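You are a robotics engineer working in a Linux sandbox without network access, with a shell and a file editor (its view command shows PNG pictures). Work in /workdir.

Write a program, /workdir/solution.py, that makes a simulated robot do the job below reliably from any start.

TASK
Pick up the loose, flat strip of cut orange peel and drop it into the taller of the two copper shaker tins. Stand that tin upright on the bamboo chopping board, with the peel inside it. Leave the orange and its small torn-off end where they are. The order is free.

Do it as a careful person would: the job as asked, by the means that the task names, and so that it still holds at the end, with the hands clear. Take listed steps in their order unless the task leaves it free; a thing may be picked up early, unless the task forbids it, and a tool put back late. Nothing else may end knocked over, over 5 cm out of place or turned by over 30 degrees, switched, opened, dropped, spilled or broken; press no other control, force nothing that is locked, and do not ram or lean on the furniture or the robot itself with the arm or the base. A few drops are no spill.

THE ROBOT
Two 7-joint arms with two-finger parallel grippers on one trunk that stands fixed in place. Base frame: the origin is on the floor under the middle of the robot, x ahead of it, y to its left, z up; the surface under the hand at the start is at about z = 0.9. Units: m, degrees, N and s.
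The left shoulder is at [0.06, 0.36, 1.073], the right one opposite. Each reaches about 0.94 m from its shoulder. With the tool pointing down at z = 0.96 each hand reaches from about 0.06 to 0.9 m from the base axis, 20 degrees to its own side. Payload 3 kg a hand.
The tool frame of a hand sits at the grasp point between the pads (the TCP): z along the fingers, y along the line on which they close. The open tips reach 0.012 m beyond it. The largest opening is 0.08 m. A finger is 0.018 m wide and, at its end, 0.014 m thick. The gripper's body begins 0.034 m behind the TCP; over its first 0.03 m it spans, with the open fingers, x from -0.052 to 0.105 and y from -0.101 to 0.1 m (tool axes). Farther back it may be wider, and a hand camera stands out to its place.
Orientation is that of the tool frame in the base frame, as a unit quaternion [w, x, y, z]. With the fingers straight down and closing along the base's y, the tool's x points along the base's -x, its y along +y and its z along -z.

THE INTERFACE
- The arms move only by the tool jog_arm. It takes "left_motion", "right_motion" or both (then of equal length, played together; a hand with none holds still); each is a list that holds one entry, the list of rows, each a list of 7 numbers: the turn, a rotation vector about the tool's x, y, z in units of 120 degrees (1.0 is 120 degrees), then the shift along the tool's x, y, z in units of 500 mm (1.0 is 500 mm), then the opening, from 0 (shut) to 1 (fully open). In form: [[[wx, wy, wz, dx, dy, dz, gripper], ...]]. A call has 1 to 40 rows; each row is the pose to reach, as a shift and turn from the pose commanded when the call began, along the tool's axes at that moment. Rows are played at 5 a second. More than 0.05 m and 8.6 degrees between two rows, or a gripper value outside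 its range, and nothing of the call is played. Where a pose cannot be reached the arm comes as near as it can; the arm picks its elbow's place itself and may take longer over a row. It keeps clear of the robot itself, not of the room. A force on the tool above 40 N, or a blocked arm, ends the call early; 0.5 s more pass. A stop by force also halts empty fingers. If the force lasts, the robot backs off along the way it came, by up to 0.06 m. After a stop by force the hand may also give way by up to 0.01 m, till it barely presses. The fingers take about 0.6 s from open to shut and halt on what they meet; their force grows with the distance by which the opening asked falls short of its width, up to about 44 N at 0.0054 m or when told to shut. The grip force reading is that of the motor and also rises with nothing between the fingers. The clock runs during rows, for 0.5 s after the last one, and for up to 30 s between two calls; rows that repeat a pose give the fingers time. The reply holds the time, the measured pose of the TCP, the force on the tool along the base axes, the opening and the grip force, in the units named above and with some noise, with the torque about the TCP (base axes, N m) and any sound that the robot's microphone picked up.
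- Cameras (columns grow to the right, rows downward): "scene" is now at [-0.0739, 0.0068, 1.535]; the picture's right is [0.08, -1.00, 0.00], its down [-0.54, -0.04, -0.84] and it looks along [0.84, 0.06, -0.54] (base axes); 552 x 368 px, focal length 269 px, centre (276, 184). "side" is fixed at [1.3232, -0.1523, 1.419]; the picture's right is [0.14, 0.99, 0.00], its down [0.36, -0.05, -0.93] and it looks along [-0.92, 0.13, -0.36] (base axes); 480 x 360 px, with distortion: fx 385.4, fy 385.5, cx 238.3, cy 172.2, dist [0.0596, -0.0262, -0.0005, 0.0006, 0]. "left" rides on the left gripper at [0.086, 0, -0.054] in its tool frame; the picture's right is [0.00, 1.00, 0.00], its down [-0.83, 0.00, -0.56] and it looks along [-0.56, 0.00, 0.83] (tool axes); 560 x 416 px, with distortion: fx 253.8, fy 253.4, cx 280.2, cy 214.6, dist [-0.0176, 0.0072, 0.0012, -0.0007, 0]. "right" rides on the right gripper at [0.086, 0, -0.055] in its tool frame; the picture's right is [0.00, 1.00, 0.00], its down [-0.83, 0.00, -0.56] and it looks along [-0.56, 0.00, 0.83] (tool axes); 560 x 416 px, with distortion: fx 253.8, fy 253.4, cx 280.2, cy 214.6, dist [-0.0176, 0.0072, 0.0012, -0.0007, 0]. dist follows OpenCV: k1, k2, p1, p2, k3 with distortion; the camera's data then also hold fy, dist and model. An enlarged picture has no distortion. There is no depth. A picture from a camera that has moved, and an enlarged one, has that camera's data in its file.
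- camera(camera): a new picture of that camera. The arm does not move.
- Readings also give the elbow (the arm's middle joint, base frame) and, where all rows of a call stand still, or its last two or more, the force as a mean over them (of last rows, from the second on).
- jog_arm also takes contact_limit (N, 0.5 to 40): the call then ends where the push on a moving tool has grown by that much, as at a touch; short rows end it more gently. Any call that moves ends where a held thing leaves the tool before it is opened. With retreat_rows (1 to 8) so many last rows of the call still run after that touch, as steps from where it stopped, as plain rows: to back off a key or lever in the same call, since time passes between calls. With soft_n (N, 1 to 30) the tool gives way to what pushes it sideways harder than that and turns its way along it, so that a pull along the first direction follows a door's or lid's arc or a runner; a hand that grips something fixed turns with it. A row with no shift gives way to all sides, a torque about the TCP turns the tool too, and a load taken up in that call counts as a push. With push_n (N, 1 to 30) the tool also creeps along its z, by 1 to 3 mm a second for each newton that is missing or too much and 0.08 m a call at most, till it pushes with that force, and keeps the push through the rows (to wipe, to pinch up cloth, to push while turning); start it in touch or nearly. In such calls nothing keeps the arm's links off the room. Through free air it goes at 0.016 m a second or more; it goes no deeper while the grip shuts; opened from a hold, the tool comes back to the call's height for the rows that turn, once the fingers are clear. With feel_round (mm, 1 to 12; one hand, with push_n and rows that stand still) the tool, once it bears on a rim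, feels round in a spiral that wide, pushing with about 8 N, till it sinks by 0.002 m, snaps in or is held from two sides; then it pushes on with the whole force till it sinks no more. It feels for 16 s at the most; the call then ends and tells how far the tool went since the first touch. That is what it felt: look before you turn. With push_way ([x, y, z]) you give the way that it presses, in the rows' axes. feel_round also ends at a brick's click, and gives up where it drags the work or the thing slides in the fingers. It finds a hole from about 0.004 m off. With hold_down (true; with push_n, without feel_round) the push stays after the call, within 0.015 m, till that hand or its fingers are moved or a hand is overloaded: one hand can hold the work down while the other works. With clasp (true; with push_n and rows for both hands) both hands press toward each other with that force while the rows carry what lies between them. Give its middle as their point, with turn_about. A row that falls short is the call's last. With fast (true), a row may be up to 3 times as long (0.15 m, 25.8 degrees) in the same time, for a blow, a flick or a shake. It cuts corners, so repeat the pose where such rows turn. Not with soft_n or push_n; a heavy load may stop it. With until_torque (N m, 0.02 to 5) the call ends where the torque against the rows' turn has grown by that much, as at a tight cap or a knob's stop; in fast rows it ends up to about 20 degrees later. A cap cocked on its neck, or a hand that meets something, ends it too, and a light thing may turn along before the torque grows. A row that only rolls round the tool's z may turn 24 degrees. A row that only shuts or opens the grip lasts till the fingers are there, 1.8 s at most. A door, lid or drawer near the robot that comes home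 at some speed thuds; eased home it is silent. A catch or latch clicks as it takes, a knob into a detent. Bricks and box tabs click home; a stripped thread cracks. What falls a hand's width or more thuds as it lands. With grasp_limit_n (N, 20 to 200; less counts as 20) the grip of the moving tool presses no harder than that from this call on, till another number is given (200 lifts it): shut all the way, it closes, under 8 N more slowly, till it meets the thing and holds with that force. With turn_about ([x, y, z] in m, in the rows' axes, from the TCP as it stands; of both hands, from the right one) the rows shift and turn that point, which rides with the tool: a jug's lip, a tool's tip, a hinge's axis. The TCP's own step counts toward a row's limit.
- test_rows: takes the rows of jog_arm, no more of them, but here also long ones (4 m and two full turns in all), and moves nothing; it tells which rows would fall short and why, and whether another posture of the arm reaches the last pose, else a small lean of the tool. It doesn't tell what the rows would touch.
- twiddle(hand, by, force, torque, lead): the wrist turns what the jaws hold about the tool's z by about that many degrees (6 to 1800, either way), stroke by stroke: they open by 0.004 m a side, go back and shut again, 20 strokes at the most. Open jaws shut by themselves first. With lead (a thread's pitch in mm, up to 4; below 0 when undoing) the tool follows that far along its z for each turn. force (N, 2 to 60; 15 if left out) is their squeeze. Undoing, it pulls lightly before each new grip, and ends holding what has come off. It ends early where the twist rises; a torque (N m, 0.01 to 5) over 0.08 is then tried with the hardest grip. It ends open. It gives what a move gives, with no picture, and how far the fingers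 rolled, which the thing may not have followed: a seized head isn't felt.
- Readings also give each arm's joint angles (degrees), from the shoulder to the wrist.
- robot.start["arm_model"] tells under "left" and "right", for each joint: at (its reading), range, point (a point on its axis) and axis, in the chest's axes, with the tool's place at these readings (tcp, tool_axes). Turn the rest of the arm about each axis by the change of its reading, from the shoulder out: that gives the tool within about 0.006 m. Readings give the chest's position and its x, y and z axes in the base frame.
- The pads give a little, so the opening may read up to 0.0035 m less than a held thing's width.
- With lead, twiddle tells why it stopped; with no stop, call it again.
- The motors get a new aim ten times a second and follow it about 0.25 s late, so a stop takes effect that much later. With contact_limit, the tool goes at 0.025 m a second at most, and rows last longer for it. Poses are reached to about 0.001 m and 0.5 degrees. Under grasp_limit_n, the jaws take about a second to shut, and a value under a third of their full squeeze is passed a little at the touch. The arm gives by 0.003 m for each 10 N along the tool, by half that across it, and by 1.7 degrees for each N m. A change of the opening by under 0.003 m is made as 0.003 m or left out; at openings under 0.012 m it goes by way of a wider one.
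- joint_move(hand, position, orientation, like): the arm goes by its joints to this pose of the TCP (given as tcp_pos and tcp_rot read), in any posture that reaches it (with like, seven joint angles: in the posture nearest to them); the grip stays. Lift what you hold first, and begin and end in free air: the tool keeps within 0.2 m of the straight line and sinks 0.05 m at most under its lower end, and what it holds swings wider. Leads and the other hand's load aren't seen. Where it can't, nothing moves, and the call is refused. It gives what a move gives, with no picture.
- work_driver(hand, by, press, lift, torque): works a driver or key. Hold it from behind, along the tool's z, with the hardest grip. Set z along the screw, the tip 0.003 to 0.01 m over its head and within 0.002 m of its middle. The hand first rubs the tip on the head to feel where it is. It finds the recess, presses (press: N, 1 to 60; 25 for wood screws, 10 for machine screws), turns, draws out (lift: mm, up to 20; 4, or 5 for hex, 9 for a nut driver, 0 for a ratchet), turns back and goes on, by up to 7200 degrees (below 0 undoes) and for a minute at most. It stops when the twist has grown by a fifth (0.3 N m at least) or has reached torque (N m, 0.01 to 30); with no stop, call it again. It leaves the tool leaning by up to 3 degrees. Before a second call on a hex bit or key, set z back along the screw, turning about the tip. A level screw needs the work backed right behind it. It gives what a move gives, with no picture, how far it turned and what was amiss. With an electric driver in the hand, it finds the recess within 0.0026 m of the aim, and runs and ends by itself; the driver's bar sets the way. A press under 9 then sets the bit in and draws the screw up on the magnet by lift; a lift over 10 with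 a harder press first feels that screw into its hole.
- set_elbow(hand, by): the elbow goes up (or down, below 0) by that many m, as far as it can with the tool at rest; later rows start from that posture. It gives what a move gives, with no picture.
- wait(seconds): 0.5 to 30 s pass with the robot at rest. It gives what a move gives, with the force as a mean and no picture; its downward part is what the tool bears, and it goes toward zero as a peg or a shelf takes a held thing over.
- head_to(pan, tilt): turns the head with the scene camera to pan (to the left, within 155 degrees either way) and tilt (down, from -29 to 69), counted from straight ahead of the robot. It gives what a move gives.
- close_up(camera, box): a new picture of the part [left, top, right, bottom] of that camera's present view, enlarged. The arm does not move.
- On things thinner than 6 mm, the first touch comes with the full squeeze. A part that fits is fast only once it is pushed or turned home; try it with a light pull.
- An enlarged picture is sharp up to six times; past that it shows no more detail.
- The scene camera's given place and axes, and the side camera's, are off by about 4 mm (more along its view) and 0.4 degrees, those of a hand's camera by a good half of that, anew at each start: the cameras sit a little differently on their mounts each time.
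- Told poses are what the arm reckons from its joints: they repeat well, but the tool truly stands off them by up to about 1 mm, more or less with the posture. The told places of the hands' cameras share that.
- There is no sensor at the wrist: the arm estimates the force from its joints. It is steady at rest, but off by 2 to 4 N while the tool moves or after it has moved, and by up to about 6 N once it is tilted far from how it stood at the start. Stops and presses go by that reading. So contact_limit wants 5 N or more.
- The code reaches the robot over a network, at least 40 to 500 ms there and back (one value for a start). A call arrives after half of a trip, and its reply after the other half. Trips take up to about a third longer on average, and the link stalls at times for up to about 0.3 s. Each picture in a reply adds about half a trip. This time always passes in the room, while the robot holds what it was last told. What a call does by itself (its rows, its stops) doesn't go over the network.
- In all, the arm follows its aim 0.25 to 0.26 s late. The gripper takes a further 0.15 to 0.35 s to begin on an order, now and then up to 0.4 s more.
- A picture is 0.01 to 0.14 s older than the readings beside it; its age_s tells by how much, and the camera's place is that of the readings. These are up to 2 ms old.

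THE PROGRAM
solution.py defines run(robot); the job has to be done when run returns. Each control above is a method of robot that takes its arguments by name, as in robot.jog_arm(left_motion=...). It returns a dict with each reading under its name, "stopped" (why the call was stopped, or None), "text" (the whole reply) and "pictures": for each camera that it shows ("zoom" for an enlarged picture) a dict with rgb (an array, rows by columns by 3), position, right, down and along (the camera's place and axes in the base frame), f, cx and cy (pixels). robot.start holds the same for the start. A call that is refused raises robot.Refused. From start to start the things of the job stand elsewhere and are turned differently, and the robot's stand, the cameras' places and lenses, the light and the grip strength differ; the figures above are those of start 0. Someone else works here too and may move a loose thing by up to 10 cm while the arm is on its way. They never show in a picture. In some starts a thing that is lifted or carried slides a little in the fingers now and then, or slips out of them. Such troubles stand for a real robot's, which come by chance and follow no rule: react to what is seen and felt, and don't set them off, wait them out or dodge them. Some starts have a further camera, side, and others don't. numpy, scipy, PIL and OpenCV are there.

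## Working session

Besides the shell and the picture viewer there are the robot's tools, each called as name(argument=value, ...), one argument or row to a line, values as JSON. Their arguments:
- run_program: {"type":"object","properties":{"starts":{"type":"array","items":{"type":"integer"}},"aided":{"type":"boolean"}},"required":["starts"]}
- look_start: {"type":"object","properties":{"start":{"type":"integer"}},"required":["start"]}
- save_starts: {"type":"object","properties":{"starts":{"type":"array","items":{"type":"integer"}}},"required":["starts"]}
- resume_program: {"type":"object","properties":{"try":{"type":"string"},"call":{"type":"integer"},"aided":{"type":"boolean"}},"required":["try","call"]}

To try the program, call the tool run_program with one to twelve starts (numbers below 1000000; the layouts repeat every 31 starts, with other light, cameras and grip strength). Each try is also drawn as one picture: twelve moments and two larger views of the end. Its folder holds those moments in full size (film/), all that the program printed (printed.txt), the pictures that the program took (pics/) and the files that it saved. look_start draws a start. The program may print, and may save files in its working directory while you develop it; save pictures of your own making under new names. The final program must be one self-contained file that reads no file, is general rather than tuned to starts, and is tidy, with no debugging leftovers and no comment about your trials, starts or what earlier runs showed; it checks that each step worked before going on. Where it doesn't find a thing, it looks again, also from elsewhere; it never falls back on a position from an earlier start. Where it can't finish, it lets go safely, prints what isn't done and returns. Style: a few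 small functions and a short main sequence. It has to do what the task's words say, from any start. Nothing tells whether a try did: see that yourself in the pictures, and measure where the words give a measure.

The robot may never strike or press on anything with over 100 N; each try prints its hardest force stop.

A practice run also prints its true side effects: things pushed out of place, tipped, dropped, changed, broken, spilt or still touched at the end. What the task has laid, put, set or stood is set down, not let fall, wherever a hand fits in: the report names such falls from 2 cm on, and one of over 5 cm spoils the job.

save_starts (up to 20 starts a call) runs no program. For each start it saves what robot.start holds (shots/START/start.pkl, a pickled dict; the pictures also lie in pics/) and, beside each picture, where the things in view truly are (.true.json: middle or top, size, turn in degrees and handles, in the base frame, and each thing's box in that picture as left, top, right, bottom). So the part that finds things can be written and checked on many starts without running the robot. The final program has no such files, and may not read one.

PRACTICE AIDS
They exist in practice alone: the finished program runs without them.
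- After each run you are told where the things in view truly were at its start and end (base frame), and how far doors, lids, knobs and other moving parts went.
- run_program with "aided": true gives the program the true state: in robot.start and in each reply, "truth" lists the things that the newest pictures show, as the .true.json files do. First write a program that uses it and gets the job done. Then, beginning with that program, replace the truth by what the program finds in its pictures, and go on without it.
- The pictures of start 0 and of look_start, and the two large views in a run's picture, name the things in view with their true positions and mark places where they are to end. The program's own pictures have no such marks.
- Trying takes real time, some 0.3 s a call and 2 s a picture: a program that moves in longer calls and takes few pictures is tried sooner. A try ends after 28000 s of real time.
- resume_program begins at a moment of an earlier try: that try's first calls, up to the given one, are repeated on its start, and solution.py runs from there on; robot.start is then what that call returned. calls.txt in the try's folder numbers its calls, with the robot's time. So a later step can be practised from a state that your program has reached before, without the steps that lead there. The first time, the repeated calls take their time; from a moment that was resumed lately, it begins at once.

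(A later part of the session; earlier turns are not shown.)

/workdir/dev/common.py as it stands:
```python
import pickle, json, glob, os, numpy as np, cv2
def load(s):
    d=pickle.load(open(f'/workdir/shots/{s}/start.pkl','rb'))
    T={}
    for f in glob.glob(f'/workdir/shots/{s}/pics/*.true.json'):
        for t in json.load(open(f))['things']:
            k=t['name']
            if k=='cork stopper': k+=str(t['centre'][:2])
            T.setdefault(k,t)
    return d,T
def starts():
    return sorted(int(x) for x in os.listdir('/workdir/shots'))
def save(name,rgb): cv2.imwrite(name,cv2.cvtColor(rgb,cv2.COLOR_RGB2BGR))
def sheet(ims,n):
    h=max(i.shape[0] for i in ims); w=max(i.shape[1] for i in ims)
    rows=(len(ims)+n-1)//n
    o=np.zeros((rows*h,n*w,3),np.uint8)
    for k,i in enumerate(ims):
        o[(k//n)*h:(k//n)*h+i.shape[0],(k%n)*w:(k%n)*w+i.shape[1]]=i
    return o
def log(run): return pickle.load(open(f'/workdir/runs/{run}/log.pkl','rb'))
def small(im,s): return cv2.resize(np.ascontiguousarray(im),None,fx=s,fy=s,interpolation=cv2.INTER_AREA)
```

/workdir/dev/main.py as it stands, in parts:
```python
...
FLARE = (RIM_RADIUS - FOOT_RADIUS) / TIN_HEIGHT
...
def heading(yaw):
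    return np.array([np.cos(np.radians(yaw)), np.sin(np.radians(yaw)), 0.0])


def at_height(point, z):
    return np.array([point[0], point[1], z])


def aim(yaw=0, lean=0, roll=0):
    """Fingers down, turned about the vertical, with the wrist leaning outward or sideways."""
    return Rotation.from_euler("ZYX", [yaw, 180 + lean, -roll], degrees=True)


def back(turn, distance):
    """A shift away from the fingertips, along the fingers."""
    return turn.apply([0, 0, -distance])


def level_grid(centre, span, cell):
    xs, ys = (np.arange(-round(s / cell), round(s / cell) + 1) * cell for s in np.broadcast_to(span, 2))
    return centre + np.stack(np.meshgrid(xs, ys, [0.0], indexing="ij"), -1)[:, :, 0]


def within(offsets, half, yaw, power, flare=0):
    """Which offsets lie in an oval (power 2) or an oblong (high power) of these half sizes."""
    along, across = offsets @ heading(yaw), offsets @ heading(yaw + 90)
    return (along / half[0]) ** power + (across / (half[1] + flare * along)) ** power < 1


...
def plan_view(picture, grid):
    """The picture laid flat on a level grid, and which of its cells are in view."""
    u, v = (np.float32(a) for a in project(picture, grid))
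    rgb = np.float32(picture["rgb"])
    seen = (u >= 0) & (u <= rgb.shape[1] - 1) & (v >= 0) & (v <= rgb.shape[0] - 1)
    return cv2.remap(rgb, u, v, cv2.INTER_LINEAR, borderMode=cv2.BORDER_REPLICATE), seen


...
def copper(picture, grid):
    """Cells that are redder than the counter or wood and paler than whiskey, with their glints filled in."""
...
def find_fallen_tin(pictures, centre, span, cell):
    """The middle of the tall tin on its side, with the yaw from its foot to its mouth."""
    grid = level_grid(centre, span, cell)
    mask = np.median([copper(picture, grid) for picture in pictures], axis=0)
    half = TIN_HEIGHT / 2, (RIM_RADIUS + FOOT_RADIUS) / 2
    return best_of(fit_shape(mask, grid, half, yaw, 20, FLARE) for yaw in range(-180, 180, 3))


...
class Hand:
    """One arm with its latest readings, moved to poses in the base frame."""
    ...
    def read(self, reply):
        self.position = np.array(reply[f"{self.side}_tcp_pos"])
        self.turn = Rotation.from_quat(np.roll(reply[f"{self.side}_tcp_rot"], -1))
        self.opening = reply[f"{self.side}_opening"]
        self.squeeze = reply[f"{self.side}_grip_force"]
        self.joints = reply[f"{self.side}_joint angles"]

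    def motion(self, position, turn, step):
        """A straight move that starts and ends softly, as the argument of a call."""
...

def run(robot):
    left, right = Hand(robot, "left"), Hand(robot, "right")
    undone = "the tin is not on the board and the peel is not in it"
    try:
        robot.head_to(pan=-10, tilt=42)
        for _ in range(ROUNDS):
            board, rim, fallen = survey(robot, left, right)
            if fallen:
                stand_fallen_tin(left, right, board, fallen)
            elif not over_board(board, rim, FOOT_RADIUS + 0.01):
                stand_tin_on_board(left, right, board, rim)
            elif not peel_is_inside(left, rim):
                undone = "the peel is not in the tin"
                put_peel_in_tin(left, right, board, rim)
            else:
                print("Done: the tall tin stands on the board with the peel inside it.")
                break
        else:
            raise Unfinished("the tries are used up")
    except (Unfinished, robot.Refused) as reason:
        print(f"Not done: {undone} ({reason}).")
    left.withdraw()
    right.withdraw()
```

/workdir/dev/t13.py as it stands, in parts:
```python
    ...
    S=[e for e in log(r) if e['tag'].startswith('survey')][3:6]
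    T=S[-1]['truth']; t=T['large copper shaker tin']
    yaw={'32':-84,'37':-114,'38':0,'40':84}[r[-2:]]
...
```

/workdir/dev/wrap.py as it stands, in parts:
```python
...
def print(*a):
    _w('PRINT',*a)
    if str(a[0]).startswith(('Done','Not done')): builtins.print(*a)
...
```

```bash
cd /workdir; f(){ grep -v -E 'find_board|picture|find_orange|find_peel|withdraw|look_for' runs/$1/out.txt | sed -E 's/<stand_fallen_tin//; s/ right t / t/; s/large copper shaker //' | cut -c1-235 | sed -n "$2"; }; echo 38; f 023_start38 2,42p; echo 32; f 024_start32 2,40p; echo 40; f 025_start40 1,22p
```

```text
38
    find_rim [ 0.804 -0.158  1.07 ] 0 0.28
    find_fallen_tin [ 0.63  -0.209  0.945] -3 0.73
    free_spot [0.498 0.097 0.918]
10 grip_fallen_tin t37.1 [0.6642, -0.2236, 1.2443] F [-0.2, -0.2, -1.1] o 0.08 0.1 [9.8, 43.3, 4.3, 24.6, 1.8, 130.5, 14.3]  right hand out of reach, approached as far as the arm can: row 7 (row 7: the arm is stretched; short by 0.026 
    find_fallen_tin [ 0.627  -0.2105  0.938 ] 0 0.69
12 swing_to<grip_fallen_tin t43.1 [0.5539, -0.2101, 1.2698] F [-1.3, -1.1, -0.5] o 0.08 0.1 [106.1, -31.5, -66.8, 95.8, -28.8, 96.6, -141.0] 
13 clasp_body<grip_fallen_tin t46.6 [0.5538, -0.2115, 1.0058] F [0.1, 0.4, 0.3] o 0.08 0.0 [109.2, -35.9, -85.8, 127.2, -41.0, 63.1, -134.0] 
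      TRUTH tin [0.63, -0.21, 0.938] -> [0.63, -0.207, 0.937] 85
14 clasp_body<grip_fallen_tin t51.0 [0.554, -0.2108, 0.9298] F [-3.7, 1.7, 0.8] o 0.08 0.0 [118.3, -37.3, -99.1, 130.0, -47.5, 54.3, -130.6] stopped in row 13 (right hand): the force on the tool change
15 clasp_body<grip_fallen_tin t52.4 [0.5539, -0.2113, 0.9298] F [-2.8, 1.5, 0.0] o 0.08 0.1 [118.1, -37.2, -99.0, 130.2, -47.6, 54.1, -130.5] stopped in row 3 (right hand): the force on the tool changed
16 clasp_body<grip_fallen_tin t53.7 [0.5538, -0.2111, 0.9324] F [-2.5, 1.1, -0.2] o 0.08 0.2 [117.7, -37.2, -98.5, 130.1, -47.3, 54.4, -130.7] 
      TRUTH tin [0.63, -0.207, 0.937] -> [0.631, -0.21, 0.937] 85
17 clasp_body<grip_fallen_tin t56.0 [0.5539, -0.2111, 0.9325] F [-2.5, 0.9, -0.4] o 0.0637 31.9 [117.7, -37.1, -98.5, 130.1, -47.3, 54.5, -130.7] 
      TRUTH tin [0.631, -0.21, 0.937] -> [0.587, -0.21, 0.937] 85
18 grip_fallen_tin t58.7 [0.5094, -0.2114, 0.9325] F [-0.4, 0.8, -0.7] o 0.0634 31.8 [108.7, -35.5, -90.4, 138.4, -47.3, 52.3, -128.3] 
19 grip_fallen_tin t60.4 [0.5094, -0.2113, 0.9325] F [-1.0, 0.8, -0.6] o 0.08 0.0 [108.7, -35.5, -90.4, 138.4, -47.3, 52.3, -128.3] 
20 clasp_body<grip_fallen_tin t62.1 [0.5536, -0.2111, 1.0057] F [-0.4, 0.9, -1.9] o 0.08 0.0 [109.0, -35.9, -85.7, 127.4, -41.1, 62.7, -133.9] 
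21 clasp_body<grip_fallen_tin t66.1 [0.5537, -0.2099, 0.9372] F [-2.5, 0.6, 0.0] o 0.08 0.1 [117.2, -36.9, -97.7, 130.1, -46.9, 54.6, -130.8] stopped in row 11 (right hand): the force on the tool change
22 clasp_body<grip_fallen_tin t67.2 [0.5536, -0.2098, 0.9372] F [-2.4, -0.2, -0.4] o 0.08 0.0 [117.2, -36.9, -97.7, 130.1, -46.8, 54.7, -130.8] stopped in row 2 (right hand): the force on the tool changed
23 clasp_body<grip_fallen_tin t68.5 [0.5536, -0.2101, 0.94] F [-1.6, 0.0, -0.4] o 0.08 0.0 [116.8, -36.8, -97.2, 130.0, -46.5, 55.0, -130.9] 
24 clasp_body<grip_fallen_tin t70.7 [0.5536, -0.21, 0.94] F [-1.7, 0.3, -0.3] o 0.0714 32.1 [116.8, -36.9, -97.2, 130.0, -46.5, 55.0, -131.0] 
      TRUTH tin [0.587, -0.209, 0.937] -> [0.578, -0.221, 0.937] 85
25 stand_fallen_tin t73.3 [0.5536, -0.2106, 1.03] F [-1.3, -0.5, -0.5] o 0.0115 0.1 [106.9, -35.9, -82.1, 125.9, -39.5, 65.7, -134.6] stopped in row 9 (right hand): the held thing left the tool;
26 stand_fallen_tin t81.5 [0.4981, 0.0969, 1.2699] F [-1.3, -1.9, -1.7] o 0.0 22.8 [66.2, 18.7, -26.8, 66.1, 8.5, 96.8, -138.2] 
27 swing_to t85.6 [0.4979, 0.0973, 1.2295] F [1.9, 1.7, 1.5] o 0.0 22.7 [-36.0, -35.7, 77.4, 120.2, -76.3, 28.2, -62.1] 
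28 stand_fallen_tin t89.6 [0.4975, 0.0972, 1.0085] F [2.2, 4.2, 2.2] o 0.0 22.6 [-53.2, -54.4, 101.1, 123.7, -84.8, 25.4, -27.7] 
29 stand_fallen_tin t93.5 [0.4982, 0.0973, 0.9662] F [0.9, 2.2, 2.1] o 0.0 22.2 [-56.0, -58.2, 105.4, 122.5, -84.3, 25.1, -24.0] stopped in row 16 (right hand): the force on the tool change
30 stand_fallen_tin t94.8 [0.4981, 0.0973, 0.9662] F [1.2, 1.9, 1.9] o 0.0 22.0 [-56.0, -58.1, 105.5, 122.5, -83.7, 25.4, -24.4] stopped in row 3 (right hand): the force on the tool changed
31 stand_fallen_tin t96.7 [0.4978, 0.0974, 0.9667] F [1.3, 2.6, 2.2] o 0.0794 0.0 [-55.8, -58.5, 105.4, 122.5, -84.0, 25.7, -24.0] 
32 stand_fallen_tin t98.6 [0.4287, 0.0974, 0.9721] F [1.3, 2.0, 0.3] o 0.0794 0.0 [-44.0, -54.0, 104.0, 130.2, -78.4, 31.5, -28.6] 
33 stand_fallen_tin t101.3 [0.4294, 0.0974, 1.2706] F [1.5, 1.0, 0.6] o 0.0794 0.1 [-15.9, -34.9, 65.4, 124.2, -70.4, 36.3, -70.7] 
34 swing_to t104.0 [0.5205, -0.2997, 1.33] F [0.6, -0.8, -0.1] o 0.0794 0.0 [1.7, -4.0, 4.8, 82.6, 1.8, 113.2, 7.1] 
    find_rim [ 0.513 -0.251  1.07 ] 0 0.3
    find_fallen_tin [ 0.588 -0.221  0.945] 3 0.77
    free_spot [0.498 0.097 0.918]
43 grip_fallen_tin t117.8 [0.6494, -0.2195, 1.2305] F [-2.7, -0.2, -2.5] o 0.0794 0.0 [7.1, 29.9, 7.7, 50.3, 1.5, 119.5, 14.7] 
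    find_fallen_tin [ 0.5745 -0.221   0.938 ] 3 0.69
45 swing_to<grip_fallen_tin t123.5 [0.5016, -0.2249, 1.2698] F [-0.6, -0.4, 1.0] o 0.0794 0.0 [99.0, -41.4, -54.6, 105.2, -33.1, 99.9, -136.9] 
46 clasp_body<grip_fallen_tin t127.0 [0.5015, -0.2254, 1.006] F [-0.1, -0.9, 0.8] o 0.0794 0.1 [98.9, -45.7, -75.3, 136.4, -48.4, 67.7, -130.6] 
47 clasp_body<grip_fallen_tin t131.3 [0.5017, -0.2246, 0.93] F [-1.8, -1.2, 0.7] o 0.0794 0.2 [105.7, -44.0, -88.3, 139.5, -55.1, 57.9, -127.2] stopped in row 13 (right hand): the force on the tool change
48 clasp_body<grip_fallen_tin t132.6 [0.5017, -0.2251, 0.9299] F [-1.3, -0.3, 0.4] o 0.0794 0.0 [105.5, -43.9, -88.2, 139.7, -55.4, 57.5, -127.2] stopped in row 3 (right hand): the force on the tool changed
32
    find_rim [ 0.846 -0.116  1.1  ] 0 0.26
    find_fallen_tin [ 0.507 -0.272  0.945] -84 0.89
    free_spot [0.498 0.097 0.918]
10 grip_fallen_tin t35.1 [0.569, -0.2722, 1.2307] F [-0.6, 2.3, -0.1] o 0.0799 0.1 [6.8, 6.6, 1.9, 84.2, 2.5, 108.8, 9.3] 
    find_fallen_tin [ 0.507  -0.2645  0.938 ] -84 0.76
12 swing_to<grip_fallen_tin t39.0 [0.4992, -0.192, 1.2698] F [-0.2, 0.3, 0.6] o 0.0799 0.1 [45.1, -16.4, -20.0, 105.9, -5.8, 89.4, -70.0] 
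13 clasp_body<grip_fallen_tin t42.4 [0.4983, -0.1909, 1.0063] F [-0.6, 2.0, 0.7] o 0.0799 0.2 [42.6, -8.9, -21.3, 138.3, -3.8, 50.4, -72.1] 
      TRUTH tin [0.507, -0.273, 0.938] -> [0.504, -0.274, 0.938] 85
14 clasp_body<grip_fallen_tin t46.8 [0.5003, -0.1914, 0.9292] F [-0.6, 0.1, 0.0] o 0.0799 0.2 [42.2, 0.1, -21.2, 142.1, 0.1, 37.9, -75.1] stopped in row 13 (right hand): the force on the tool change
15 clasp_body<grip_fallen_tin t48.0 [0.4998, -0.1914, 0.9324] F [-1.4, 1.0, -0.1] o 0.0799 0.1 [42.2, -0.5, -21.2, 142.1, -0.2, 38.3, -74.9] 
      TRUTH tin [0.504, -0.274, 0.938] -> [0.506, -0.274, 0.938] 85
16 clasp_body<grip_fallen_tin t50.2 [0.4999, -0.1914, 0.9324] F [-1.2, 0.9, -0.2] o 0.0623 42.1 [42.2, -0.5, -21.2, 142.1, -0.2, 38.3, -74.8] 
      TRUTH tin [0.506, -0.274, 0.938] -> [0.502, -0.229, 0.938] 85
17 grip_fallen_tin t52.8 [0.4951, -0.1468, 0.9327] F [0.3, -0.9, 1.5] o 0.0623 41.4 [44.3, 1.7, -18.2, 139.5, 0.9, 38.9, -70.5] 
18 grip_fallen_tin t54.5 [0.495, -0.1467, 0.9327] F [-0.1, -0.2, 0.4] o 0.0799 0.0 [44.3, 1.7, -18.2, 139.5, 0.8, 38.8, -70.4] 
19 clasp_body<grip_fallen_tin t56.1 [0.4998, -0.1922, 1.0056] F [-0.2, 0.8, 0.1] o 0.0799 0.0 [41.0, -8.8, -19.9, 138.5, -3.9, 49.8, -72.1] 
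20 clasp_body<grip_fallen_tin t60.0 [0.499, -0.192, 0.9367] F [-0.7, -0.1, 0.0] o 0.0799 0.0 [40.7, -1.1, -19.8, 142.1, -0.7, 38.9, -74.5] stopped in row 11 (right hand): the force on the tool change
21 clasp_body<grip_fallen_tin t61.2 [0.4993, -0.1919, 0.9368] F [-0.4, 1.2, -0.9] o 0.0799 0.0 [40.6, -1.1, -19.7, 142.0, -0.7, 39.0, -75.0] stopped in row 3 (right hand): the force on the tool changed
22 clasp_body<grip_fallen_tin t62.5 [0.4993, -0.1918, 0.9392] F [-0.6, 1.4, -1.1] o 0.0799 0.0 [40.5, -1.4, -19.6, 142.0, -0.8, 39.4, -74.9] 
23 clasp_body<grip_fallen_tin t64.1 [0.4994, -0.1918, 0.9393] F [-0.3, 0.9, -1.2] o 0.0706 42.1 [40.5, -1.4, -19.6, 142.0, -0.8, 39.3, -74.9] 
      TRUTH tin [0.503, -0.229, 0.938] -> [0.501, -0.23, 1.268] 86
24 stand_fallen_tin t69.7 [0.4981, -0.1922, 1.2698] F [0.5, -0.4, -2.3] o 0.0706 42.1 [38.4, -16.0, -14.6, 106.1, -3.9, 89.3, -72.1] 
      TRUTH tin [0.501, -0.23, 1.268] -> [0.503, 0.058, 1.266] 88
25 stand_fallen_tin t74.8 [0.4993, 0.0969, 1.2698] F [-1.2, 0.6, -1.7] o 0.0702 40.6 [47.2, 17.6, -1.4, 65.6, 0.5, 96.7, -50.6] 
PRINT Not done: the tin is not on the board and the peel is not in it (it found no way there; nothing moved).
      TRUTH tin [0.503, 0.058, 1.266] -> [0.097, 0.168, 0.083] 85
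40
1 head_to  []
    find_rim [0.549 0.04  1.1  ] 0 0.72
7 peel_is_inside left t 42.8 [0.6105, 0.0406, 1.1842] F [0.4, 2.4, 0.7] o 0.08 0.1  
    find_rim [0.5535 0.037  1.098 ] 0 0.95
PRINT inside 0.0 0.097498536
13 test_rows <genexpr><plan_grasp []
14 test_rows <genexpr><plan_grasp []
    plan_grasp [0.7092 0.1567 0.932 ] [14. 25. -0.] 0.0025
15 pick_peel<put_peel_in_tin left t 48.9 [0.7221, 0.1557, 1.1378] F [1.4, -0.1, -0.1] o 0.056 0.0   left hand out of reach, approached as far as the arm can: row 3 (row 3: the arm is stretched; short by 0.007 m and 9.0 degrees)
16 pick_peel<put_peel_in_tin left t 51.3 [0.7297, 0.1612, 0.9776] F [1.5, -0.5, 2.0] o 0.056 0.1  
17 pick_peel<put_peel_in_tin left t 53.0 [0.7202, 0.1594, 0.9548] F [1.9, 0.4, 2.4] o 0.056 0.1  
19 pick_peel<put_peel_in_tin left t 57.0 [0.7096, 0.1567, 0.9332] F [3.1, -0.7, 1.1] o 0.056 0.1  stopped in row 15 (left hand): the force on the tool changed
20 pick_peel<put_peel_in_tin left t 58.4 [0.7102, 0.1569, 0.9333] F [2.0, 0.1, 0.8] o 0.056 0.1  stopped in row 4 (left hand): the force on the tool changed 
21 pick_peel<put_peel_in_tin left t 60.0 [0.7103, 0.1569, 0.9338] F [2.0, 0.0, 0.7] o 0.0364 1.1  
      TRUTH orange peel [0.7, 0.152, 0.922] -> [0.7, 0.153, 0.924] 
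22 pick_peel<put_peel_in_tin left t 61.2 [0.7106, 0.1565, 0.9417] F [0.6, -0.9, 4.4] o 0.0185 3.2  
      TRUTH orange peel [0.7, 0.153, 0.924] -> [0.717, 0.157, 0.949] 
23 carry_peel<pick_peel left t 62.2 [0.7259, 0.1609, 0.9683] F [0.6, -0.9, 0.2] o 0.0179 1.6  stopped in row 3 (left hand): the held thing left the tool; 
      TRUTH orange peel [0.717, 0.157, 0.949] -> [0.721, 0.158, 0.957] 
24 carry_peel<pick_peel left t 63.4 [0.7297, 0.1619, 0.9773] F [0.2, 0.2, -0.9] o 0.0179 1.6  
      TRUTH orange peel [0.721, 0.158, 0.957] -> [0.708, 0.156, 1.117] 
25 carry_peel<pick_peel left t 65.8 [0.7088, 0.1575, 1.1393] F [1.1, -0.7, -2.0] o 0.0179 1.2  
```

```bash
cd /workdir; f(){ grep -v -E 'find_board|picture|find_orange|find_peel|withdraw|look_for' runs/$1/out.txt | sed -E 's/<stand_fallen_tin//; s/ right t / t/; s/large copper shaker //' | cut -c1-235 | sed -n "$2"; }; f 023_start38 50,75p; python - <<'E'
import pickle
d=pickle.load(open('/workdir/shots/32/start.pkl','rb'))
import pprint; pprint.pprint(d['arm_model']['right'],width=200,compact=True)
E
```

```text
55 clasp_body<grip_fallen_tin t147.1 [0.5009, -0.2243, 0.9372] F [-3.1, -0.7, 1.0] o 0.08 0.1 [104.6, -43.1, -86.9, 139.6, -53.5, 57.8, -128.4] stopped in row 2 (right hand): the force on the tool changed
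56 clasp_body<grip_fallen_tin t148.4 [0.5011, -0.2244, 0.9399] F [-3.1, -0.6, 0.5] o 0.08 0.0 [104.3, -43.1, -86.4, 139.5, -53.2, 58.1, -128.5] 
57 clasp_body<grip_fallen_tin t150.0 [0.5011, -0.2243, 0.9399] F [-2.9, -0.8, 0.6] o 0.071 32.0 [104.3, -43.1, -86.4, 139.5, -53.2, 58.1, -128.5] 
      TRUTH tin [0.535, -0.222, 0.937] -> [0.535, -0.221, 1.268] 86
58 stand_fallen_tin t155.7 [0.5014, -0.2236, 1.2706] F [-1.1, -2.0, -4.2] o 0.071 31.8 [97.6, -39.7, -54.4, 105.0, -31.5, 99.2, -138.2] 
      TRUTH tin [0.535, -0.221, 1.268] -> [0.533, 0.099, 1.266] 86
59 stand_fallen_tin t162.2 [0.4985, 0.0969, 1.2691] F [-1.6, -0.8, -2.7] o 0.071 31.4 [74.5, 20.9, -39.0, 65.7, 13.3, 97.7, -143.8] 
      TRUTH tin [0.533, 0.099, 1.266] -> [0.529, 0.095, 1.016] 8
60 swing_to t167.4 [0.4981, 0.0971, 1.2305] F [2.3, 2.0, -0.8] o 0.0211 0.1 [-36.0, -35.6, 77.3, 120.1, -76.2, 28.2, -62.1] stopped (right hand): the held thing left the tool; the comm heard: thud
      TRUTH tin [0.529, 0.095, 1.016] -> [0.542, 0.095, 1.007] 0
61 stand_fallen_tin t170.6 [0.4996, 0.0968, 1.1038] F [0.0, 3.6, 5.9] o 0.0 23.4 [-46.8, -46.5, 91.1, 123.8, -83.5, 26.1, -39.7] stopped in row 12 (right hand): the force on the tool passed stops so far: 1, the hardest at 58 N
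62 stand_fallen_tin t172.2 [0.4996, 0.0968, 1.1039] F [0.3, 3.6, 1.8] o 0.0 23.4 [-46.8, -46.4, 91.0, 123.9, -83.5, 26.1, -39.9] stopped in row 5 (right hand): the force on the tool changed stops so far: 1, the hardest at 58 N
63 stand_fallen_tin t173.8 [0.4996, 0.0967, 1.1039] F [0.5, 3.3, 1.7] o 0.0 23.3 [-46.8, -46.4, 91.0, 123.9, -83.5, 26.1, -39.9] stopped in row 4 (right hand): the force on the tool changed stops so far: 1, the hardest at 58 N
64 stand_fallen_tin t175.7 [0.4995, 0.0969, 1.1037] F [0.8, 1.9, 0.0] o 0.08 0.2 [-46.8, -46.4, 91.1, 123.9, -83.5, 26.1, -39.9]  stops so far: 1, the hardest at 58 N
65 stand_fallen_tin t177.6 [0.4299, 0.0972, 1.1086] F [1.5, 2.3, 0.0] o 0.08 0.2 [-31.5, -44.4, 85.6, 131.3, -77.8, 32.1, -44.8]  stops so far: 1, the hardest at 58 N
66 stand_fallen_tin t179.4 [0.4291, 0.0967, 1.2696] F [1.0, 0.6, -2.1] o 0.08 0.2 [-17.0, -36.4, 65.9, 124.6, -70.6, 35.4, -69.3]  stops so far: 1, the hardest at 58 N
67 swing_to t182.2 [0.5206, -0.2998, 1.3303] F [-1.4, 0.1, -1.4] o 0.08 0.0 [0.5, -3.9, 5.7, 82.5, 2.0, 113.4, 6.8]  stops so far: 1, the hardest at 58 N
    find_rim [0.54  0.094 1.094] 0 0.77
73 peel_is_inside left t 190.7 [0.6019, 0.0939, 1.1838] F [-0.3, 0.7, -1.4] o 0.08 0.0   stops so far: 1, the hardest at 58 N
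    find_rim [0.54  0.097 1.094] 0 0.95
PRINT inside 0.0 0.08642857
79 test_rows <genexpr><plan_grasp []
80 test_rows <genexpr><plan_grasp []
    plan_grasp [0.6601 0.2072 0.932 ] [14. 25.  0.] 0.002
81 pick_peel<put_peel_in_tin left t 198.3 [0.6802, 0.2117, 1.1389] F [-0.4, -1.3, -0.7] o 0.056 0.1   stops so far: 1, the hardest at 58 N
82 pick_peel<put_peel_in_tin left t 200.8 [0.6805, 0.2131, 0.9774] F [-0.7, -1.0, -1.5] o 0.056 0.1   stops so far: 1, the hardest at 58 N
{'at': [9.57, -11.95, 7.56, 89.87, 1.58, 101.95, 17.28],
 'axis': [[0.0, 0.0, 1.0], [-0.1662, 0.9861, 0.0], [-0.2041, -0.0344, 0.9783], [-0.2918, 0.9561, -0.0272], [0.934, 0.2909, 0.2075], [-0.2973, 0.9548, -0.0002], [0.0004, -0.0001, -1.0]],
 'point': [[0.06, -0.36, 0.0], [0.06, -0.36, 0.0], [-0.0045, -0.3709, 0.3092], [0.0726, -0.3469, 0.3261], [0.4142, -0.238, 0.4864], [0.4142, -0.238, 0.4864], [0.4983, -0.2119, 0.3795]],
 'range': [[-164.0, 164.0], [-99.0, 99.0], [-164.0, 164.0], [6.0, 174.0], [-164.0, 164.0], [-33.0, 179.0], [-209.0, 119.0]],
 'slides': [False, False, False, False, False, False, False],
 'tcp': [0.4983, -0.2119, 0.2795],
 'tool_axes': [[-1.0, -0.0003, -0.0004], [-0.0003, 1.0, -0.0001], [0.0004, -0.0001, -1.0]]}
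```

```bash
cd /workdir/dev; cat > t14.py <<'E'
from common import *
from main import *
ims=[]
for r in ['022_start37','023_start38','024_start32']:
  for e in [e for e in log(r) if e['tag'].startswith('grip_fallen')]:
    t=e['truth']['large copper shaker tin']
    grid=level_grid(np.array(t['centre']),0.13,0.0015)
    v,seen=plan_view(e['pic'],grid); m=copper(e['pic'],grid)
    f=find_fallen_tin([e['pic']],np.array(t['centre']),0.15,0.0015)
    o=np.uint8(v).copy()
    o[m&~ndimage.binary_erosion(m)]=(0,255,0)
    w=within(grid-t['centre'],(0.088,0.038),f.yaw,20,FLARE); o[w&~ndimage.binary_erosion(w)]=(0,0,255)
    ims.append(cv2.resize(o[::-1,::-1],None,fx=2,fy=2,interpolation=cv2.INTER_NEAREST))
    print(r,np.round(e['pic']['position']-t['centre'],3),np.round((f.centre-t['centre'])@heading(f.yaw),4),np.round((f.centre-t['centre'])@heading(f.yaw+90),4))
save('s.png',sheet(ims,4))
E
python t14.py
```

```text
022_start37 [-0.001 -0.008  0.373] -0.0087 0.0011
023_start38 [-0.029 -0.014  0.385] -0.003 -0.0
023_start38 [0.011 0.001 0.374] -0.003 0.0002
024_start32 [0.    0.003 0.372] -0.009 0.0009
```

View /workdir/dev/s.png

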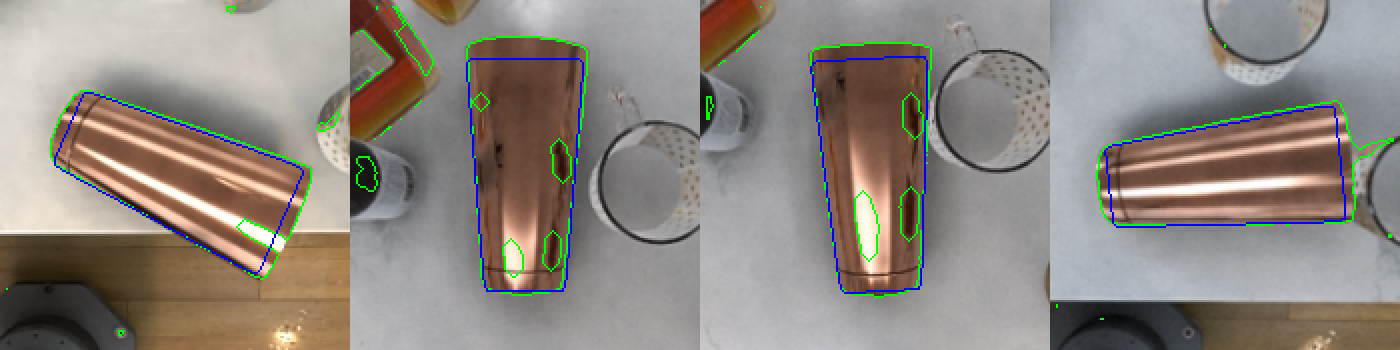

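```bash
cd /workdir; python - <<'E'
import glob,re,ast,numpy as np
for f in sorted(glob.glob('runs/01[3-8]*/out.txt')):
    tin=None; peel=None; a=[]; b=[]
    for l in open(f):
        m=re.match(r'\s+TRUTH (.*?) (\[.*?\]) -> (\[.*?\])',l)
        if m:
            if m[1].startswith('large'): tin=np.array(eval(m[3]))
            if m[1]=='orange peel': peel=np.array(eval(m[3]))
            continue
        m=re.match(r'\d+ (\S+) (left|right) t \S+ (\[.*?\]) F \[.*?\] o (\S+) (\S+)',l)
        if m:
            p=np.array(eval(m[3]))
            if m[1].startswith('carry_tin') and tin is not None: a.append(round((p[2]-tin[2])*1000)); g=m[5]
            if m[1].startswith('carry_peel') and peel is not None and p[2]>1.1: b.append((round((p[2]-peel[2])*1000),m[5]))
    print(f[5:16],'tin',a,g,'peel',b)
E
```

```text
013_start2/ tin [68, 68, 67, 68] 22.1 peel [(21, '1.8'), (21, '1.3')]
014_start10 tin [66, 66, 66, 66] 44.2 peel [(18, '1.8'), (18, '1.0')]
014_start11 tin [65, 64, 65, 65] 38.7 peel [(23, '1.8'), (23, '0.7')]
014_start12 tin [66, 66, 66, 66] 28.9 peel [(23, '1.5'), (23, '1.5')]
014_start13 tin [69, 69, 69, 69] 38.8 peel [(18, '1.5'), (18, '1.5')]
014_start14 tin [67, 67, 66, 66] 38.5 peel [(23, '1.4'), (24, '1.6')]
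014_start15 tin [72, 72, 72, 72] 35.1 peel [(21, '1.1'), (21, '1.1')]
014_start16 tin [65, 66, 65, 65] 33.3 peel [(19, '1.4'), (19, '1.8'), (19, '1.5')]
014_start17 tin [67, 67, 67, 67] 25.9 peel [(16, '1.2'), (16, '1.7')]
014_start18 tin [66, 66, 67, 66] 43.7 peel [(18, '1.6'), (18, '1.8')]
014_start19 tin [66, 67, 67, 66] 32.9 peel [(18, '1.6'), (18, '1.3')]
014_start20 tin [87, 87, 87, 87] 44.0 peel [(22, '1.9'), (23, '1.9')]
014_start3/ tin [70, 70, 71, 70] 35.9 peel [(16, '1.4'), (17, '1.3')]
016_start16 tin [62, 64, 62, 62] 34.3 peel [(19, '1.6'), (18, '1.2')]
016_start19 tin [67, 67, 66, 66] 33.8 peel [(18, '1.3'), (18, '1.7')]
017_start21 tin [68, 68, 67, 67] 31.2 peel [(22, '1.9'), (22, '2.0')]
017_start22 tin [69, 69, 69, 68, 68] 41.6 peel [(23, '1.5'), (23, '1.4')]
017_start23 tin [69, 69, 69, 69] 27.4 peel [(24, '1.4'), (24, '1.1')]
017_start24 tin [68, 68, 69, 68, 68] 35.3 peel [(24, '0.9'), (23, '1.4')]
017_start25 tin [69, 69, 69, 68, 68] 35.9 peel [(24, '1.1'), (24, '1.0')]
017_start26 tin [68, 68, 68, 68] 32.0 peel [(24, '1.0'), (24, '1.2')]
017_start27 tin [68, 69, 68, 68] 26.9 peel [(22, '1.5'), (23, '1.5')]
017_start28 tin [69, 69, 68, 68] 24.1 peel [(25, '0.6'), (24, '1.5')]
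018_start29 tin [69, 69, 68, 68] 20.1 peel [(22, '1.6'), (22, '1.5')]
018_start30 tin [68, 69, 69, 69, 68] 35.1 peel [(23, '1.0'), (24, '1.1')]
018_start31 tin [68, 68, 68, 68] 20.2 peel [(23, '1.0'), (23, '1.2')]
018_start32 tin [] 20.2 peel []
018_start33 tin [69, 69, 69, 69] 31.9 peel [(24, '1.5'), (24, '1.3')]
018_start34 tin [68, 68, 68, 68] 26.9 peel [(23, '1.3'), (24, '0.8')]
018_start35 tin [68, 68, 68, 68] 25.7 peel [(23, '1.6'), (22, '0.7')]
018_start36 tin [68, 67, 68, 68] 28.5 peel [(25, '1.7'), (24, '1.0')]
018_start37 tin [] 28.5 peel []
018_start38 tin [] 28.5 peel []
018_start39 tin [68, 68, 67, 67, 67] 20.4 peel [(23, '1.0'), (23, '0.9')]
018_start40 tin [95, 150] 26.0 peel []
```

```bash
cd /workdir; sed -n 38,44p runs/024_start32/calls.txt; python - <<'E'
src=open('/workdir/dev/main.py').read()
src=src[:src.index('def run(robot):')]
src+='''
def run(robot):
    h = Hand(robot, "right"); h.asked=0.0
    print(h.position,h.joints)
    def rows(poses):
        return [[np.r_[(h.turn.inv()*t).as_rotvec(degrees=True)/120, h.turn.inv().apply(p-h.position)/.5, 0].tolist() for p,t in poses]]
    for spot in ([.498,.097],[.548,.097],[.498,-.003],[.548,-.003]):
      for a in (-40,-20,0,20):
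        F=aim(180+a,85)
        r=robot.test_rows(right_motion=rows([(at_height(spot,1.27),h.turn),(at_height(spot,1.23),F),(at_height(spot,1.1),F),(at_height(spot,.97),F),(at_height(spot,.97)+back(F,.07),F),(at_height(spot,1.25)+back(F,.07),F)]))
        print(spot,a,{k:str(v)[:170] for k,v in r.items() if 'short' in k})
'''
open('/workdir/solution.py','w').write(src)
E
```

```text
38 64.1 s jog_arm
39 69.7 s jog_arm
40 74.8 s jog_arm
41 76.8 s jog_arm
42 81.2 s jog_arm
```

resume_program(
  try="024_start32",
  call=40,
  aided=true,
)

```text
start 32: the program ran to its end; ended at 77 s after 16 calls; force stops 0; side effects: tin large tipped; tin large is still touched; picture: runs/026_start32/film.png
truly, at the start (base frame, m): orange peel middle [0.651, 0.201, 0.923]; large copper shaker tin middle [0.482, -0.128, 0.988], turned 29.0 degrees; chopping board top [0.578, 0.192, 0.918], turned 88.0 degrees; cork stopper middle [0.7, -0.089, 1.158], turned 129.0 degrees; bitters cap middle [0.62, -0.096, 1.062], turned 112.0 degrees; half-lifted orange peel middle [0.618, 0.213, 0.968], turned 90.0 degrees; part-peeled orange middle [0.591, 0.237, 0.955], turned 90.0 degrees; cork stopper middle [0.804, -0.159, 1.158], turned 142.0 degrees; bamboo chopping board middle [0.578, 0.192, 0.909], turned 88.0 degrees; bitters bottle middle [0.62, -0.096, 0.984], turned 112.0 degrees; rye whiskey bottle middle [0.7, -0.089, 1.029], turned 129.0 degrees; gilt glass mug middle [0.636, -0.294, 0.946], turned 18.0 degrees
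truly, at the end (base frame, m): orange peel middle [0.651, 0.201, 0.923]; large copper shaker tin middle [0.503, 0.057, 1.265], turned 6.0 degrees; chopping board top [0.578, 0.192, 0.918], turned 88.0 degrees; cork stopper middle [0.7, -0.089, 1.158], turned 129.0 degrees; bitters cap middle [0.62, -0.096, 1.062], turned 112.0 degrees; syrup pump middle [0.538, 0.7, 1.08], slid to -0.0 (shut 0.0, open 0.013); half-lifted orange peel middle [0.618, 0.213, 0.968], turned 90.0 degrees; part-peeled orange middle [0.591, 0.237, 0.955], turned 90.0 degrees; torn orange end middle [0.532, -0.017, 0.917], turned 90.0 degrees; bitters bottle middle [0.62, -0.096, 0.984], turned 112.0 degrees; bamboo chopping board middle [0.578, 0.192, 0.909], turned 88.0 degrees; rye whiskey bottle middle [0.7, -0.089, 1.029], turned 129.0 degrees; cork stopper middle [0.804, -0.159, 1.158], turned 142.0 degrees; syrup dispenser middle [0.52, 0.7, 0.973], turned 90.0 degrees
truly, parts that move: syrup pump slides from 0 (shut) to 13 (open) mm: -0 at the start, -0 to -0 on the way, -0 at the end
[0.4988 0.0968 1.2695] [47.2, 17.4, -1.4, 65.9, 0.5, 96.6, -50.6]
[0.498, 0.097] -40 {}
[0.498, 0.097] -20 {}
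[0.498, 0.097] 0 {}
[0.498, 0.097] 20 {}
[0.548, 0.097] -40 {}
[0.548, 0.097] -20 {}
[0.548, 0.097] 0 {}
[0.548, 0.097] 20 {}
[0.498, -0.003] -40 {}
[0.498, -0.003] -20 {}
[0.498, -0.003] 0 {}
[0.498, -0.003] 20 {}
[0.548, -0.003] -40 {}
[0.548, -0.003] -20 {}
[0.548, -0.003] 0 {}
[0.548, -0.003] 20 {}
```

```bash
cd /workdir; python - <<'E'
src=open('/workdir/dev/main.py').read()
src=src[:src.index('def run(robot):')]
src+='''
def run(robot):
    h = Hand(robot, "right"); h.asked=0.0
    def mv(p,t,**k):
        r=robot.jog_arm(**h.motion(np.array(p),t,0.03),**k); h.read(r)
        T=[(x['centre'],x.get('tilt')) for x in r.get('truth',[]) if x['name'].startswith('large')]
        print(r['time_s'],h.position,round(np.degrees((h.turn.inv()*t).magnitude()),1),h.joints,r['right_elbow'],h.opening,T,r['stopped'],[k for k in r if 'reach' in k or 'short' in k])
    print({k:str(v)[:150] for k,v in robot.test_rows(**h.motion(np.array([1.2,0,1.2]),h.turn,.045)).items()})
    spot=[.498,.097]
    for a in (0,-25):
        F=aim(180+a,85)
        mv(at_height(spot,1.23),F); mv(at_height(spot,1.1),F); mv(at_height(spot,1.0),F); mv(at_height(spot,1.0)+back(F,.07),F); mv(at_height(spot,1.25)+back(F,.07),F)
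        mv(at_height(spot,1.27),aim(90))
'''
open('/workdir/solution.py','w').write(src)
E
```

```text
(no output)
```

resume_program(
  try="024_start32",
  call=40,
  aided=true,
)

```text
start 32: the program ran to its end; ended at 111 s after 13 calls; force stops 0; side effects: tin large tipped; picture: runs/027_start32/film.png
truly, at the start (base frame, m): orange peel middle [0.651, 0.201, 0.923]; large copper shaker tin middle [0.482, -0.128, 0.988], turned 29.0 degrees; chopping board top [0.578, 0.192, 0.918], turned 88.0 degrees; cork stopper middle [0.7, -0.089, 1.158], turned 129.0 degrees; bitters cap middle [0.62, -0.096, 1.062], turned 112.0 degrees; half-lifted orange peel middle [0.618, 0.213, 0.968], turned 90.0 degrees; part-peeled orange middle [0.591, 0.237, 0.955], turned 90.0 degrees; cork stopper middle [0.804, -0.159, 1.158], turned 142.0 degrees; bamboo chopping board middle [0.578, 0.192, 0.909], turned 88.0 degrees; bitters bottle middle [0.62, -0.096, 0.984], turned 112.0 degrees; rye whiskey bottle middle [0.7, -0.089, 1.029], turned 129.0 degrees; gilt glass mug middle [0.636, -0.294, 0.946], turned 18.0 degrees
truly, at the end (base frame, m): orange peel middle [0.651, 0.201, 0.923]; large copper shaker tin middle [0.606, 0.102, 0.957], turned 101.0 degrees; chopping board top [0.578, 0.192, 0.918], turned 88.0 degrees; cork stopper middle [0.7, -0.089, 1.158], turned 129.0 degrees; bitters cap middle [0.62, -0.096, 1.062], turned 112.0 degrees; syrup pump middle [0.538, 0.7, 1.08], slid to -0.0 (shut 0.0, open 0.013); half-lifted orange peel middle [0.618, 0.213, 0.968], turned 90.0 degrees; part-peeled orange middle [0.591, 0.237, 0.955], turned 90.0 degrees; torn orange end middle [0.532, -0.017, 0.917], turned 90.0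 degrees; bitters bottle middle [0.62, -0.096, 0.984], turned 112.0 degrees; bamboo chopping board middle [0.578, 0.192, 0.909], turned 88.0 degrees; rye whiskey bottle middle [0.7, -0.089, 1.029], turned 129.0 degrees; cork stopper middle [0.804, -0.159, 1.158], turned 142.0 degrees; syrup dispenser middle [0.52, 0.7, 0.973], turned 90.0 degrees
truly, parts that move: syrup pump slides from 0 (shut) to 13 (open) mm: -0 at the start, -0 to -0 on the way, -0 at the end
{'stopped': 'None', 'text': 'right hand would fall short: row 6, 7, 8, 9, 10, 11, 12, 13, 14, 15, 16, 17, 18, 19, 20, 21, 22, 23, 24 (row 6: the arm is stretched; short by 0.02 m ', 'right hand would fall short': 'row 6, 7, 8, 9, 10, 11, 12, 13, 14, 15, 16, 17, 18, 19, 20, 21, 22, 23, 24 (row 6: the arm is stretched; short by 0.02 m and 0.0 degrees; no clear pos', 'truth': "[{'name': 'orange peel', 'centre': [0.651, 0.201, 0.923], 'corners': [[0.62, 0.201, 0.923], [0.626, 0.18, 0.926], [0.682, 0.196, 0.924], [0.664, 0.225", 'pictures': '{}'}
79.9 [0.4983 0.0971 1.2305] 0.1 [62.0, -2.6, -3.7, 119.8, -100.9, 59.9, -61.4] [0.0972, -0.302, 1.3918] 0.0706 [([0.503, 0.096, 1.268], 2)] None []
81.5 [0.4982 0.0974 1.1423] 0.4 [61.4, 3.4, -2.6, 124.0, -106.2, 62.5, -49.8] [0.1121, -0.273, 1.3839] 0.0 [([0.606, 0.102, 0.957], 85)] stopped in row 5 (right hand): the held thing left the tool; the commanded pose is now the measured one []
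83.7 [0.4975 0.0972 1.0002] 0.4 [61.1, 18.0, -1.3, 125.1, -111.9, 68.2, -33.6] [0.1471, -0.2068, 1.3479] 0.0 [([0.606, 0.102, 0.957], 85)] None []
85.2 [0.4284 0.0964 1.0062] 0.6 [64.8, 12.7, 2.6, 131.8, -106.0, 73.0, -34.6] [0.12, -0.223, 1.363] 0.0 [([0.606, 0.102, 0.957], 85)] None []
88.4 [0.4284 0.0958 1.2565] 0.4 [61.8, -9.9, 4.0, 124.6, -94.9, 65.4, -65.0] [0.0679, -0.334, 1.3979] 0.0 [([0.606, 0.102, 0.957], 85)] None []
93.5 [0.4979 0.0972 1.27  ] 0.4 [50.9, 17.2, -6.2, 66.3, 1.9, 96.3, -44.5] [0.175, -0.2319, 1.3509] 0.0 [([0.606, 0.102, 0.957], 85)] None []
98.1 [0.4987 0.097  1.2295] 0.3 [70.1, 10.0, -5.8, 104.8, -84.8, 87.0, -65.6] [0.1141, -0.2349, 1.37] 0.0 [([0.606, 0.102, 0.957], 85)] None []
100.2 [0.4975 0.0971 1.1006] 0.4 [69.0, 18.4, -4.7, 110.0, -85.2, 85.6, -51.4] [0.13, -0.1959, 1.3469] 0.0 [([0.606, 0.102, 0.957], 85)] None []
102.0 [0.4981 0.097  0.9999] 0.2 [70.5, 28.4, -6.7, 109.8, -84.9, 83.8, -42.3] [0.1428, -0.1541, 1.312] 0.0 [([0.606, 0.102, 0.957], 85)] None []
103.4 [0.4342 0.1261 1.0067] 0.3 [74.7, 27.8, -3.1, 109.2, -80.4, 89.7, -42.9] [0.1219, -0.1491, 1.3141] 0.0 [([0.606, 0.102, 0.957], 85)] None []
106.7 [0.4354 0.1266 1.2558] 0.2 [73.9, 9.7, -1.5, 101.8, -82.5, 94.8, -67.9] [0.0989, -0.232, 1.371] 0.0 [([0.606, 0.102, 0.957], 85)] None []
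111.3 [0.4979 0.0966 1.2705] 0.1 [47.9, 17.5, -2.2, 65.7, 0.7, 96.9, -44.2] [0.1791, -0.234, 1.35] 0.0 [([0.606, 0.102, 0.957], 85)] None []
```

```bash
cd /workdir; python - <<'E'
src=open('/workdir/dev/main.py').read()
src=src[:src.index('def run(robot):')]
src+='''
def run(robot):
    h = Hand(robot, "right"); h.asked=0.0
    def mv(p,t,**k):
        r=robot.jog_arm(**h.motion(np.array(p),t,0.03),**k); h.read(r)
        T=[(np.round(h.turn.inv().apply(x['centre']-h.position),4).tolist(),x.get('tilt'),x['yaw']) for x in r.get('truth',[]) if x['name'].startswith('large')]
        print(r['time_s'],h.position,h.opening,h.squeeze,T,r['right_contact_force'],r['stopped'])
    spot=[.498,.097]
    F=aim(180,85)
    mv(h.position,h.turn)
    mv(at_height(spot,1.23),F)
    robot.camera(camera='right'); robot.camera(camera='scene')
    for _ in range(6): mv(at_height(spot,1.23),F)
    for z in (1.2,1.15,1.1,1.05,1.0): mv(at_height(spot,z),F)
'''
open('/workdir/solution.py','w').write(src)
E
```

```text
(no output)
```

resume_program(
  try="024_start32",
  call=40,
  aided=true,
)

```text
start 32: the program ran to its end; ended at 95 s after 15 calls; force stops 0; side effects: tin large is still touched; picture: runs/028_start32/film.png
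truly, at the start (base frame, m): orange peel middle [0.651, 0.201, 0.923]; large copper shaker tin middle [0.482, -0.128, 0.988], turned 29.0 degrees; chopping board top [0.578, 0.192, 0.918], turned 88.0 degrees; cork stopper middle [0.7, -0.089, 1.158], turned 129.0 degrees; bitters cap middle [0.62, -0.096, 1.062], turned 112.0 degrees; half-lifted orange peel middle [0.618, 0.213, 0.968], turned 90.0 degrees; part-peeled orange middle [0.591, 0.237, 0.955], turned 90.0 degrees; cork stopper middle [0.804, -0.159, 1.158], turned 142.0 degrees; bamboo chopping board middle [0.578, 0.192, 0.909], turned 88.0 degrees; bitters bottle middle [0.62, -0.096, 0.984], turned 112.0 degrees; rye whiskey bottle middle [0.7, -0.089, 1.029], turned 129.0 degrees; gilt glass mug middle [0.636, -0.294, 0.946], turned 18.0 degrees
truly, at the end (base frame, m): orange peel middle [0.651, 0.201, 0.923]; large copper shaker tin middle [0.506, 0.097, 1.042], turned 90.0 degrees; chopping board top [0.578, 0.192, 0.918], turned 88.0 degrees; torn orange end middle [0.532, -0.017, 0.917], turned 90.0 degrees; bamboo chopping board middle [0.578, 0.192, 0.909], turned 88.0 degrees; half-lifted orange peel middle [0.618, 0.213, 0.968], turned 90.0 degrees; part-peeled orange middle [0.591, 0.237, 0.955], turned 90.0 degrees; bitters bottle middle [0.62, -0.096, 0.984], turned 112.0 degrees; bitters cap middle [0.62, -0.096, 1.062], turned 112.0 degrees; rye whiskey bottle middle [0.7, -0.089, 1.029], turned 129.0 degrees; cork stopper middle [0.7, -0.089, 1.158], turned 129.0 degrees; syrup pump middle [0.538, 0.7, 1.08], slid to -0.0 (shut 0.0, open 0.013); wheat whiskey bottle middle [0.804, -0.159, 1.029], turned 142.0 degrees; gilt glass mug middle [0.636, -0.294, 0.946], turned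 18.0 degrees; syrup dispenser middle [0.52, 0.7, 0.973], turned 90.0 degrees; cork stopper middle [0.804, -0.159, 1.158], turned 142.0 degrees
truly, parts that move: syrup pump slides from 0 (shut) to 13 (open) mm: -0 at the start, -0 to -0 on the way, -0 at the end
76.0 [0.4989 0.0967 1.2695] 0.0702 41.2 [([0.0389, 0.0003, 0.0024], 87, 5.0)] [-1.3, 0.6, -1.9] None
81.0 [0.4979 0.0969 1.2302] 0.0698 39.3 [([0.0423, -0.0001, 0.0045], 5, 90.0)] [-3.1, -0.9, -0.4] None
82.7 [0.4979 0.0969 1.2301] 0.0698 39.1 [([0.0424, 0.0, 0.0045], 5, 90.0)] [-3.0, -1.1, -0.4] None
83.9 [0.4979 0.0968 1.2297] 0.0698 39.3 [([0.0418, -0.0, 0.0045], 5, 90.0)] [-4.7, -0.8, -1.3] None
85.2 [0.4984 0.0976 1.23  ] 0.0698 38.9 [([0.0416, 0.0003, 0.005], 5, 90.0)] [-4.9, -1.0, -1.5] None
86.4 [0.4981 0.0971 1.2296] 0.0698 39.5 [([0.042, 0.0003, 0.0053], 5, 90.0)] [-4.3, -0.4, -1.5] None
87.6 [0.4982 0.0971 1.2304] 0.0698 39.3 [([0.0422, 0.0001, 0.0051], 5, 90.0)] [-3.5, -0.7, -2.4] None
88.9 [0.4982 0.097  1.2305] 0.0698 38.9 [([0.0421, 0.0001, 0.0051], 5, 90.0)] [-3.4, -0.7, -2.3] None
90.1 [0.4976 0.0968 1.1998] 0.0698 39.1 [([0.0418, 0.0006, 0.0048], 5, 90.0)] [-4.4, -0.3, -1.5] None
91.4 [0.4975 0.0972 1.1491] 0.0698 38.6 [([0.0425, 0.0004, 0.0047], 5, 90.0)] [-4.6, -0.7, -1.0] None
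92.6 [0.4981 0.0974 1.1007] 0.0698 39.4 [([0.0418, 0.0005, 0.0045], 5, 90.0)] [-3.4, -0.4, -1.0] None
93.9 [0.4984 0.0969 1.0497] 0.0698 39.1 [([0.0419, -0.0003, 0.0048], 5, 90.0)] [-4.6, 0.3, -0.5] None
95.1 [0.4978 0.097  1.0001] 0.0698 39.9 [([0.0415, -0.0, 0.0046], 5, 90.0)] [-4.0, -0.6, -0.9] None
```

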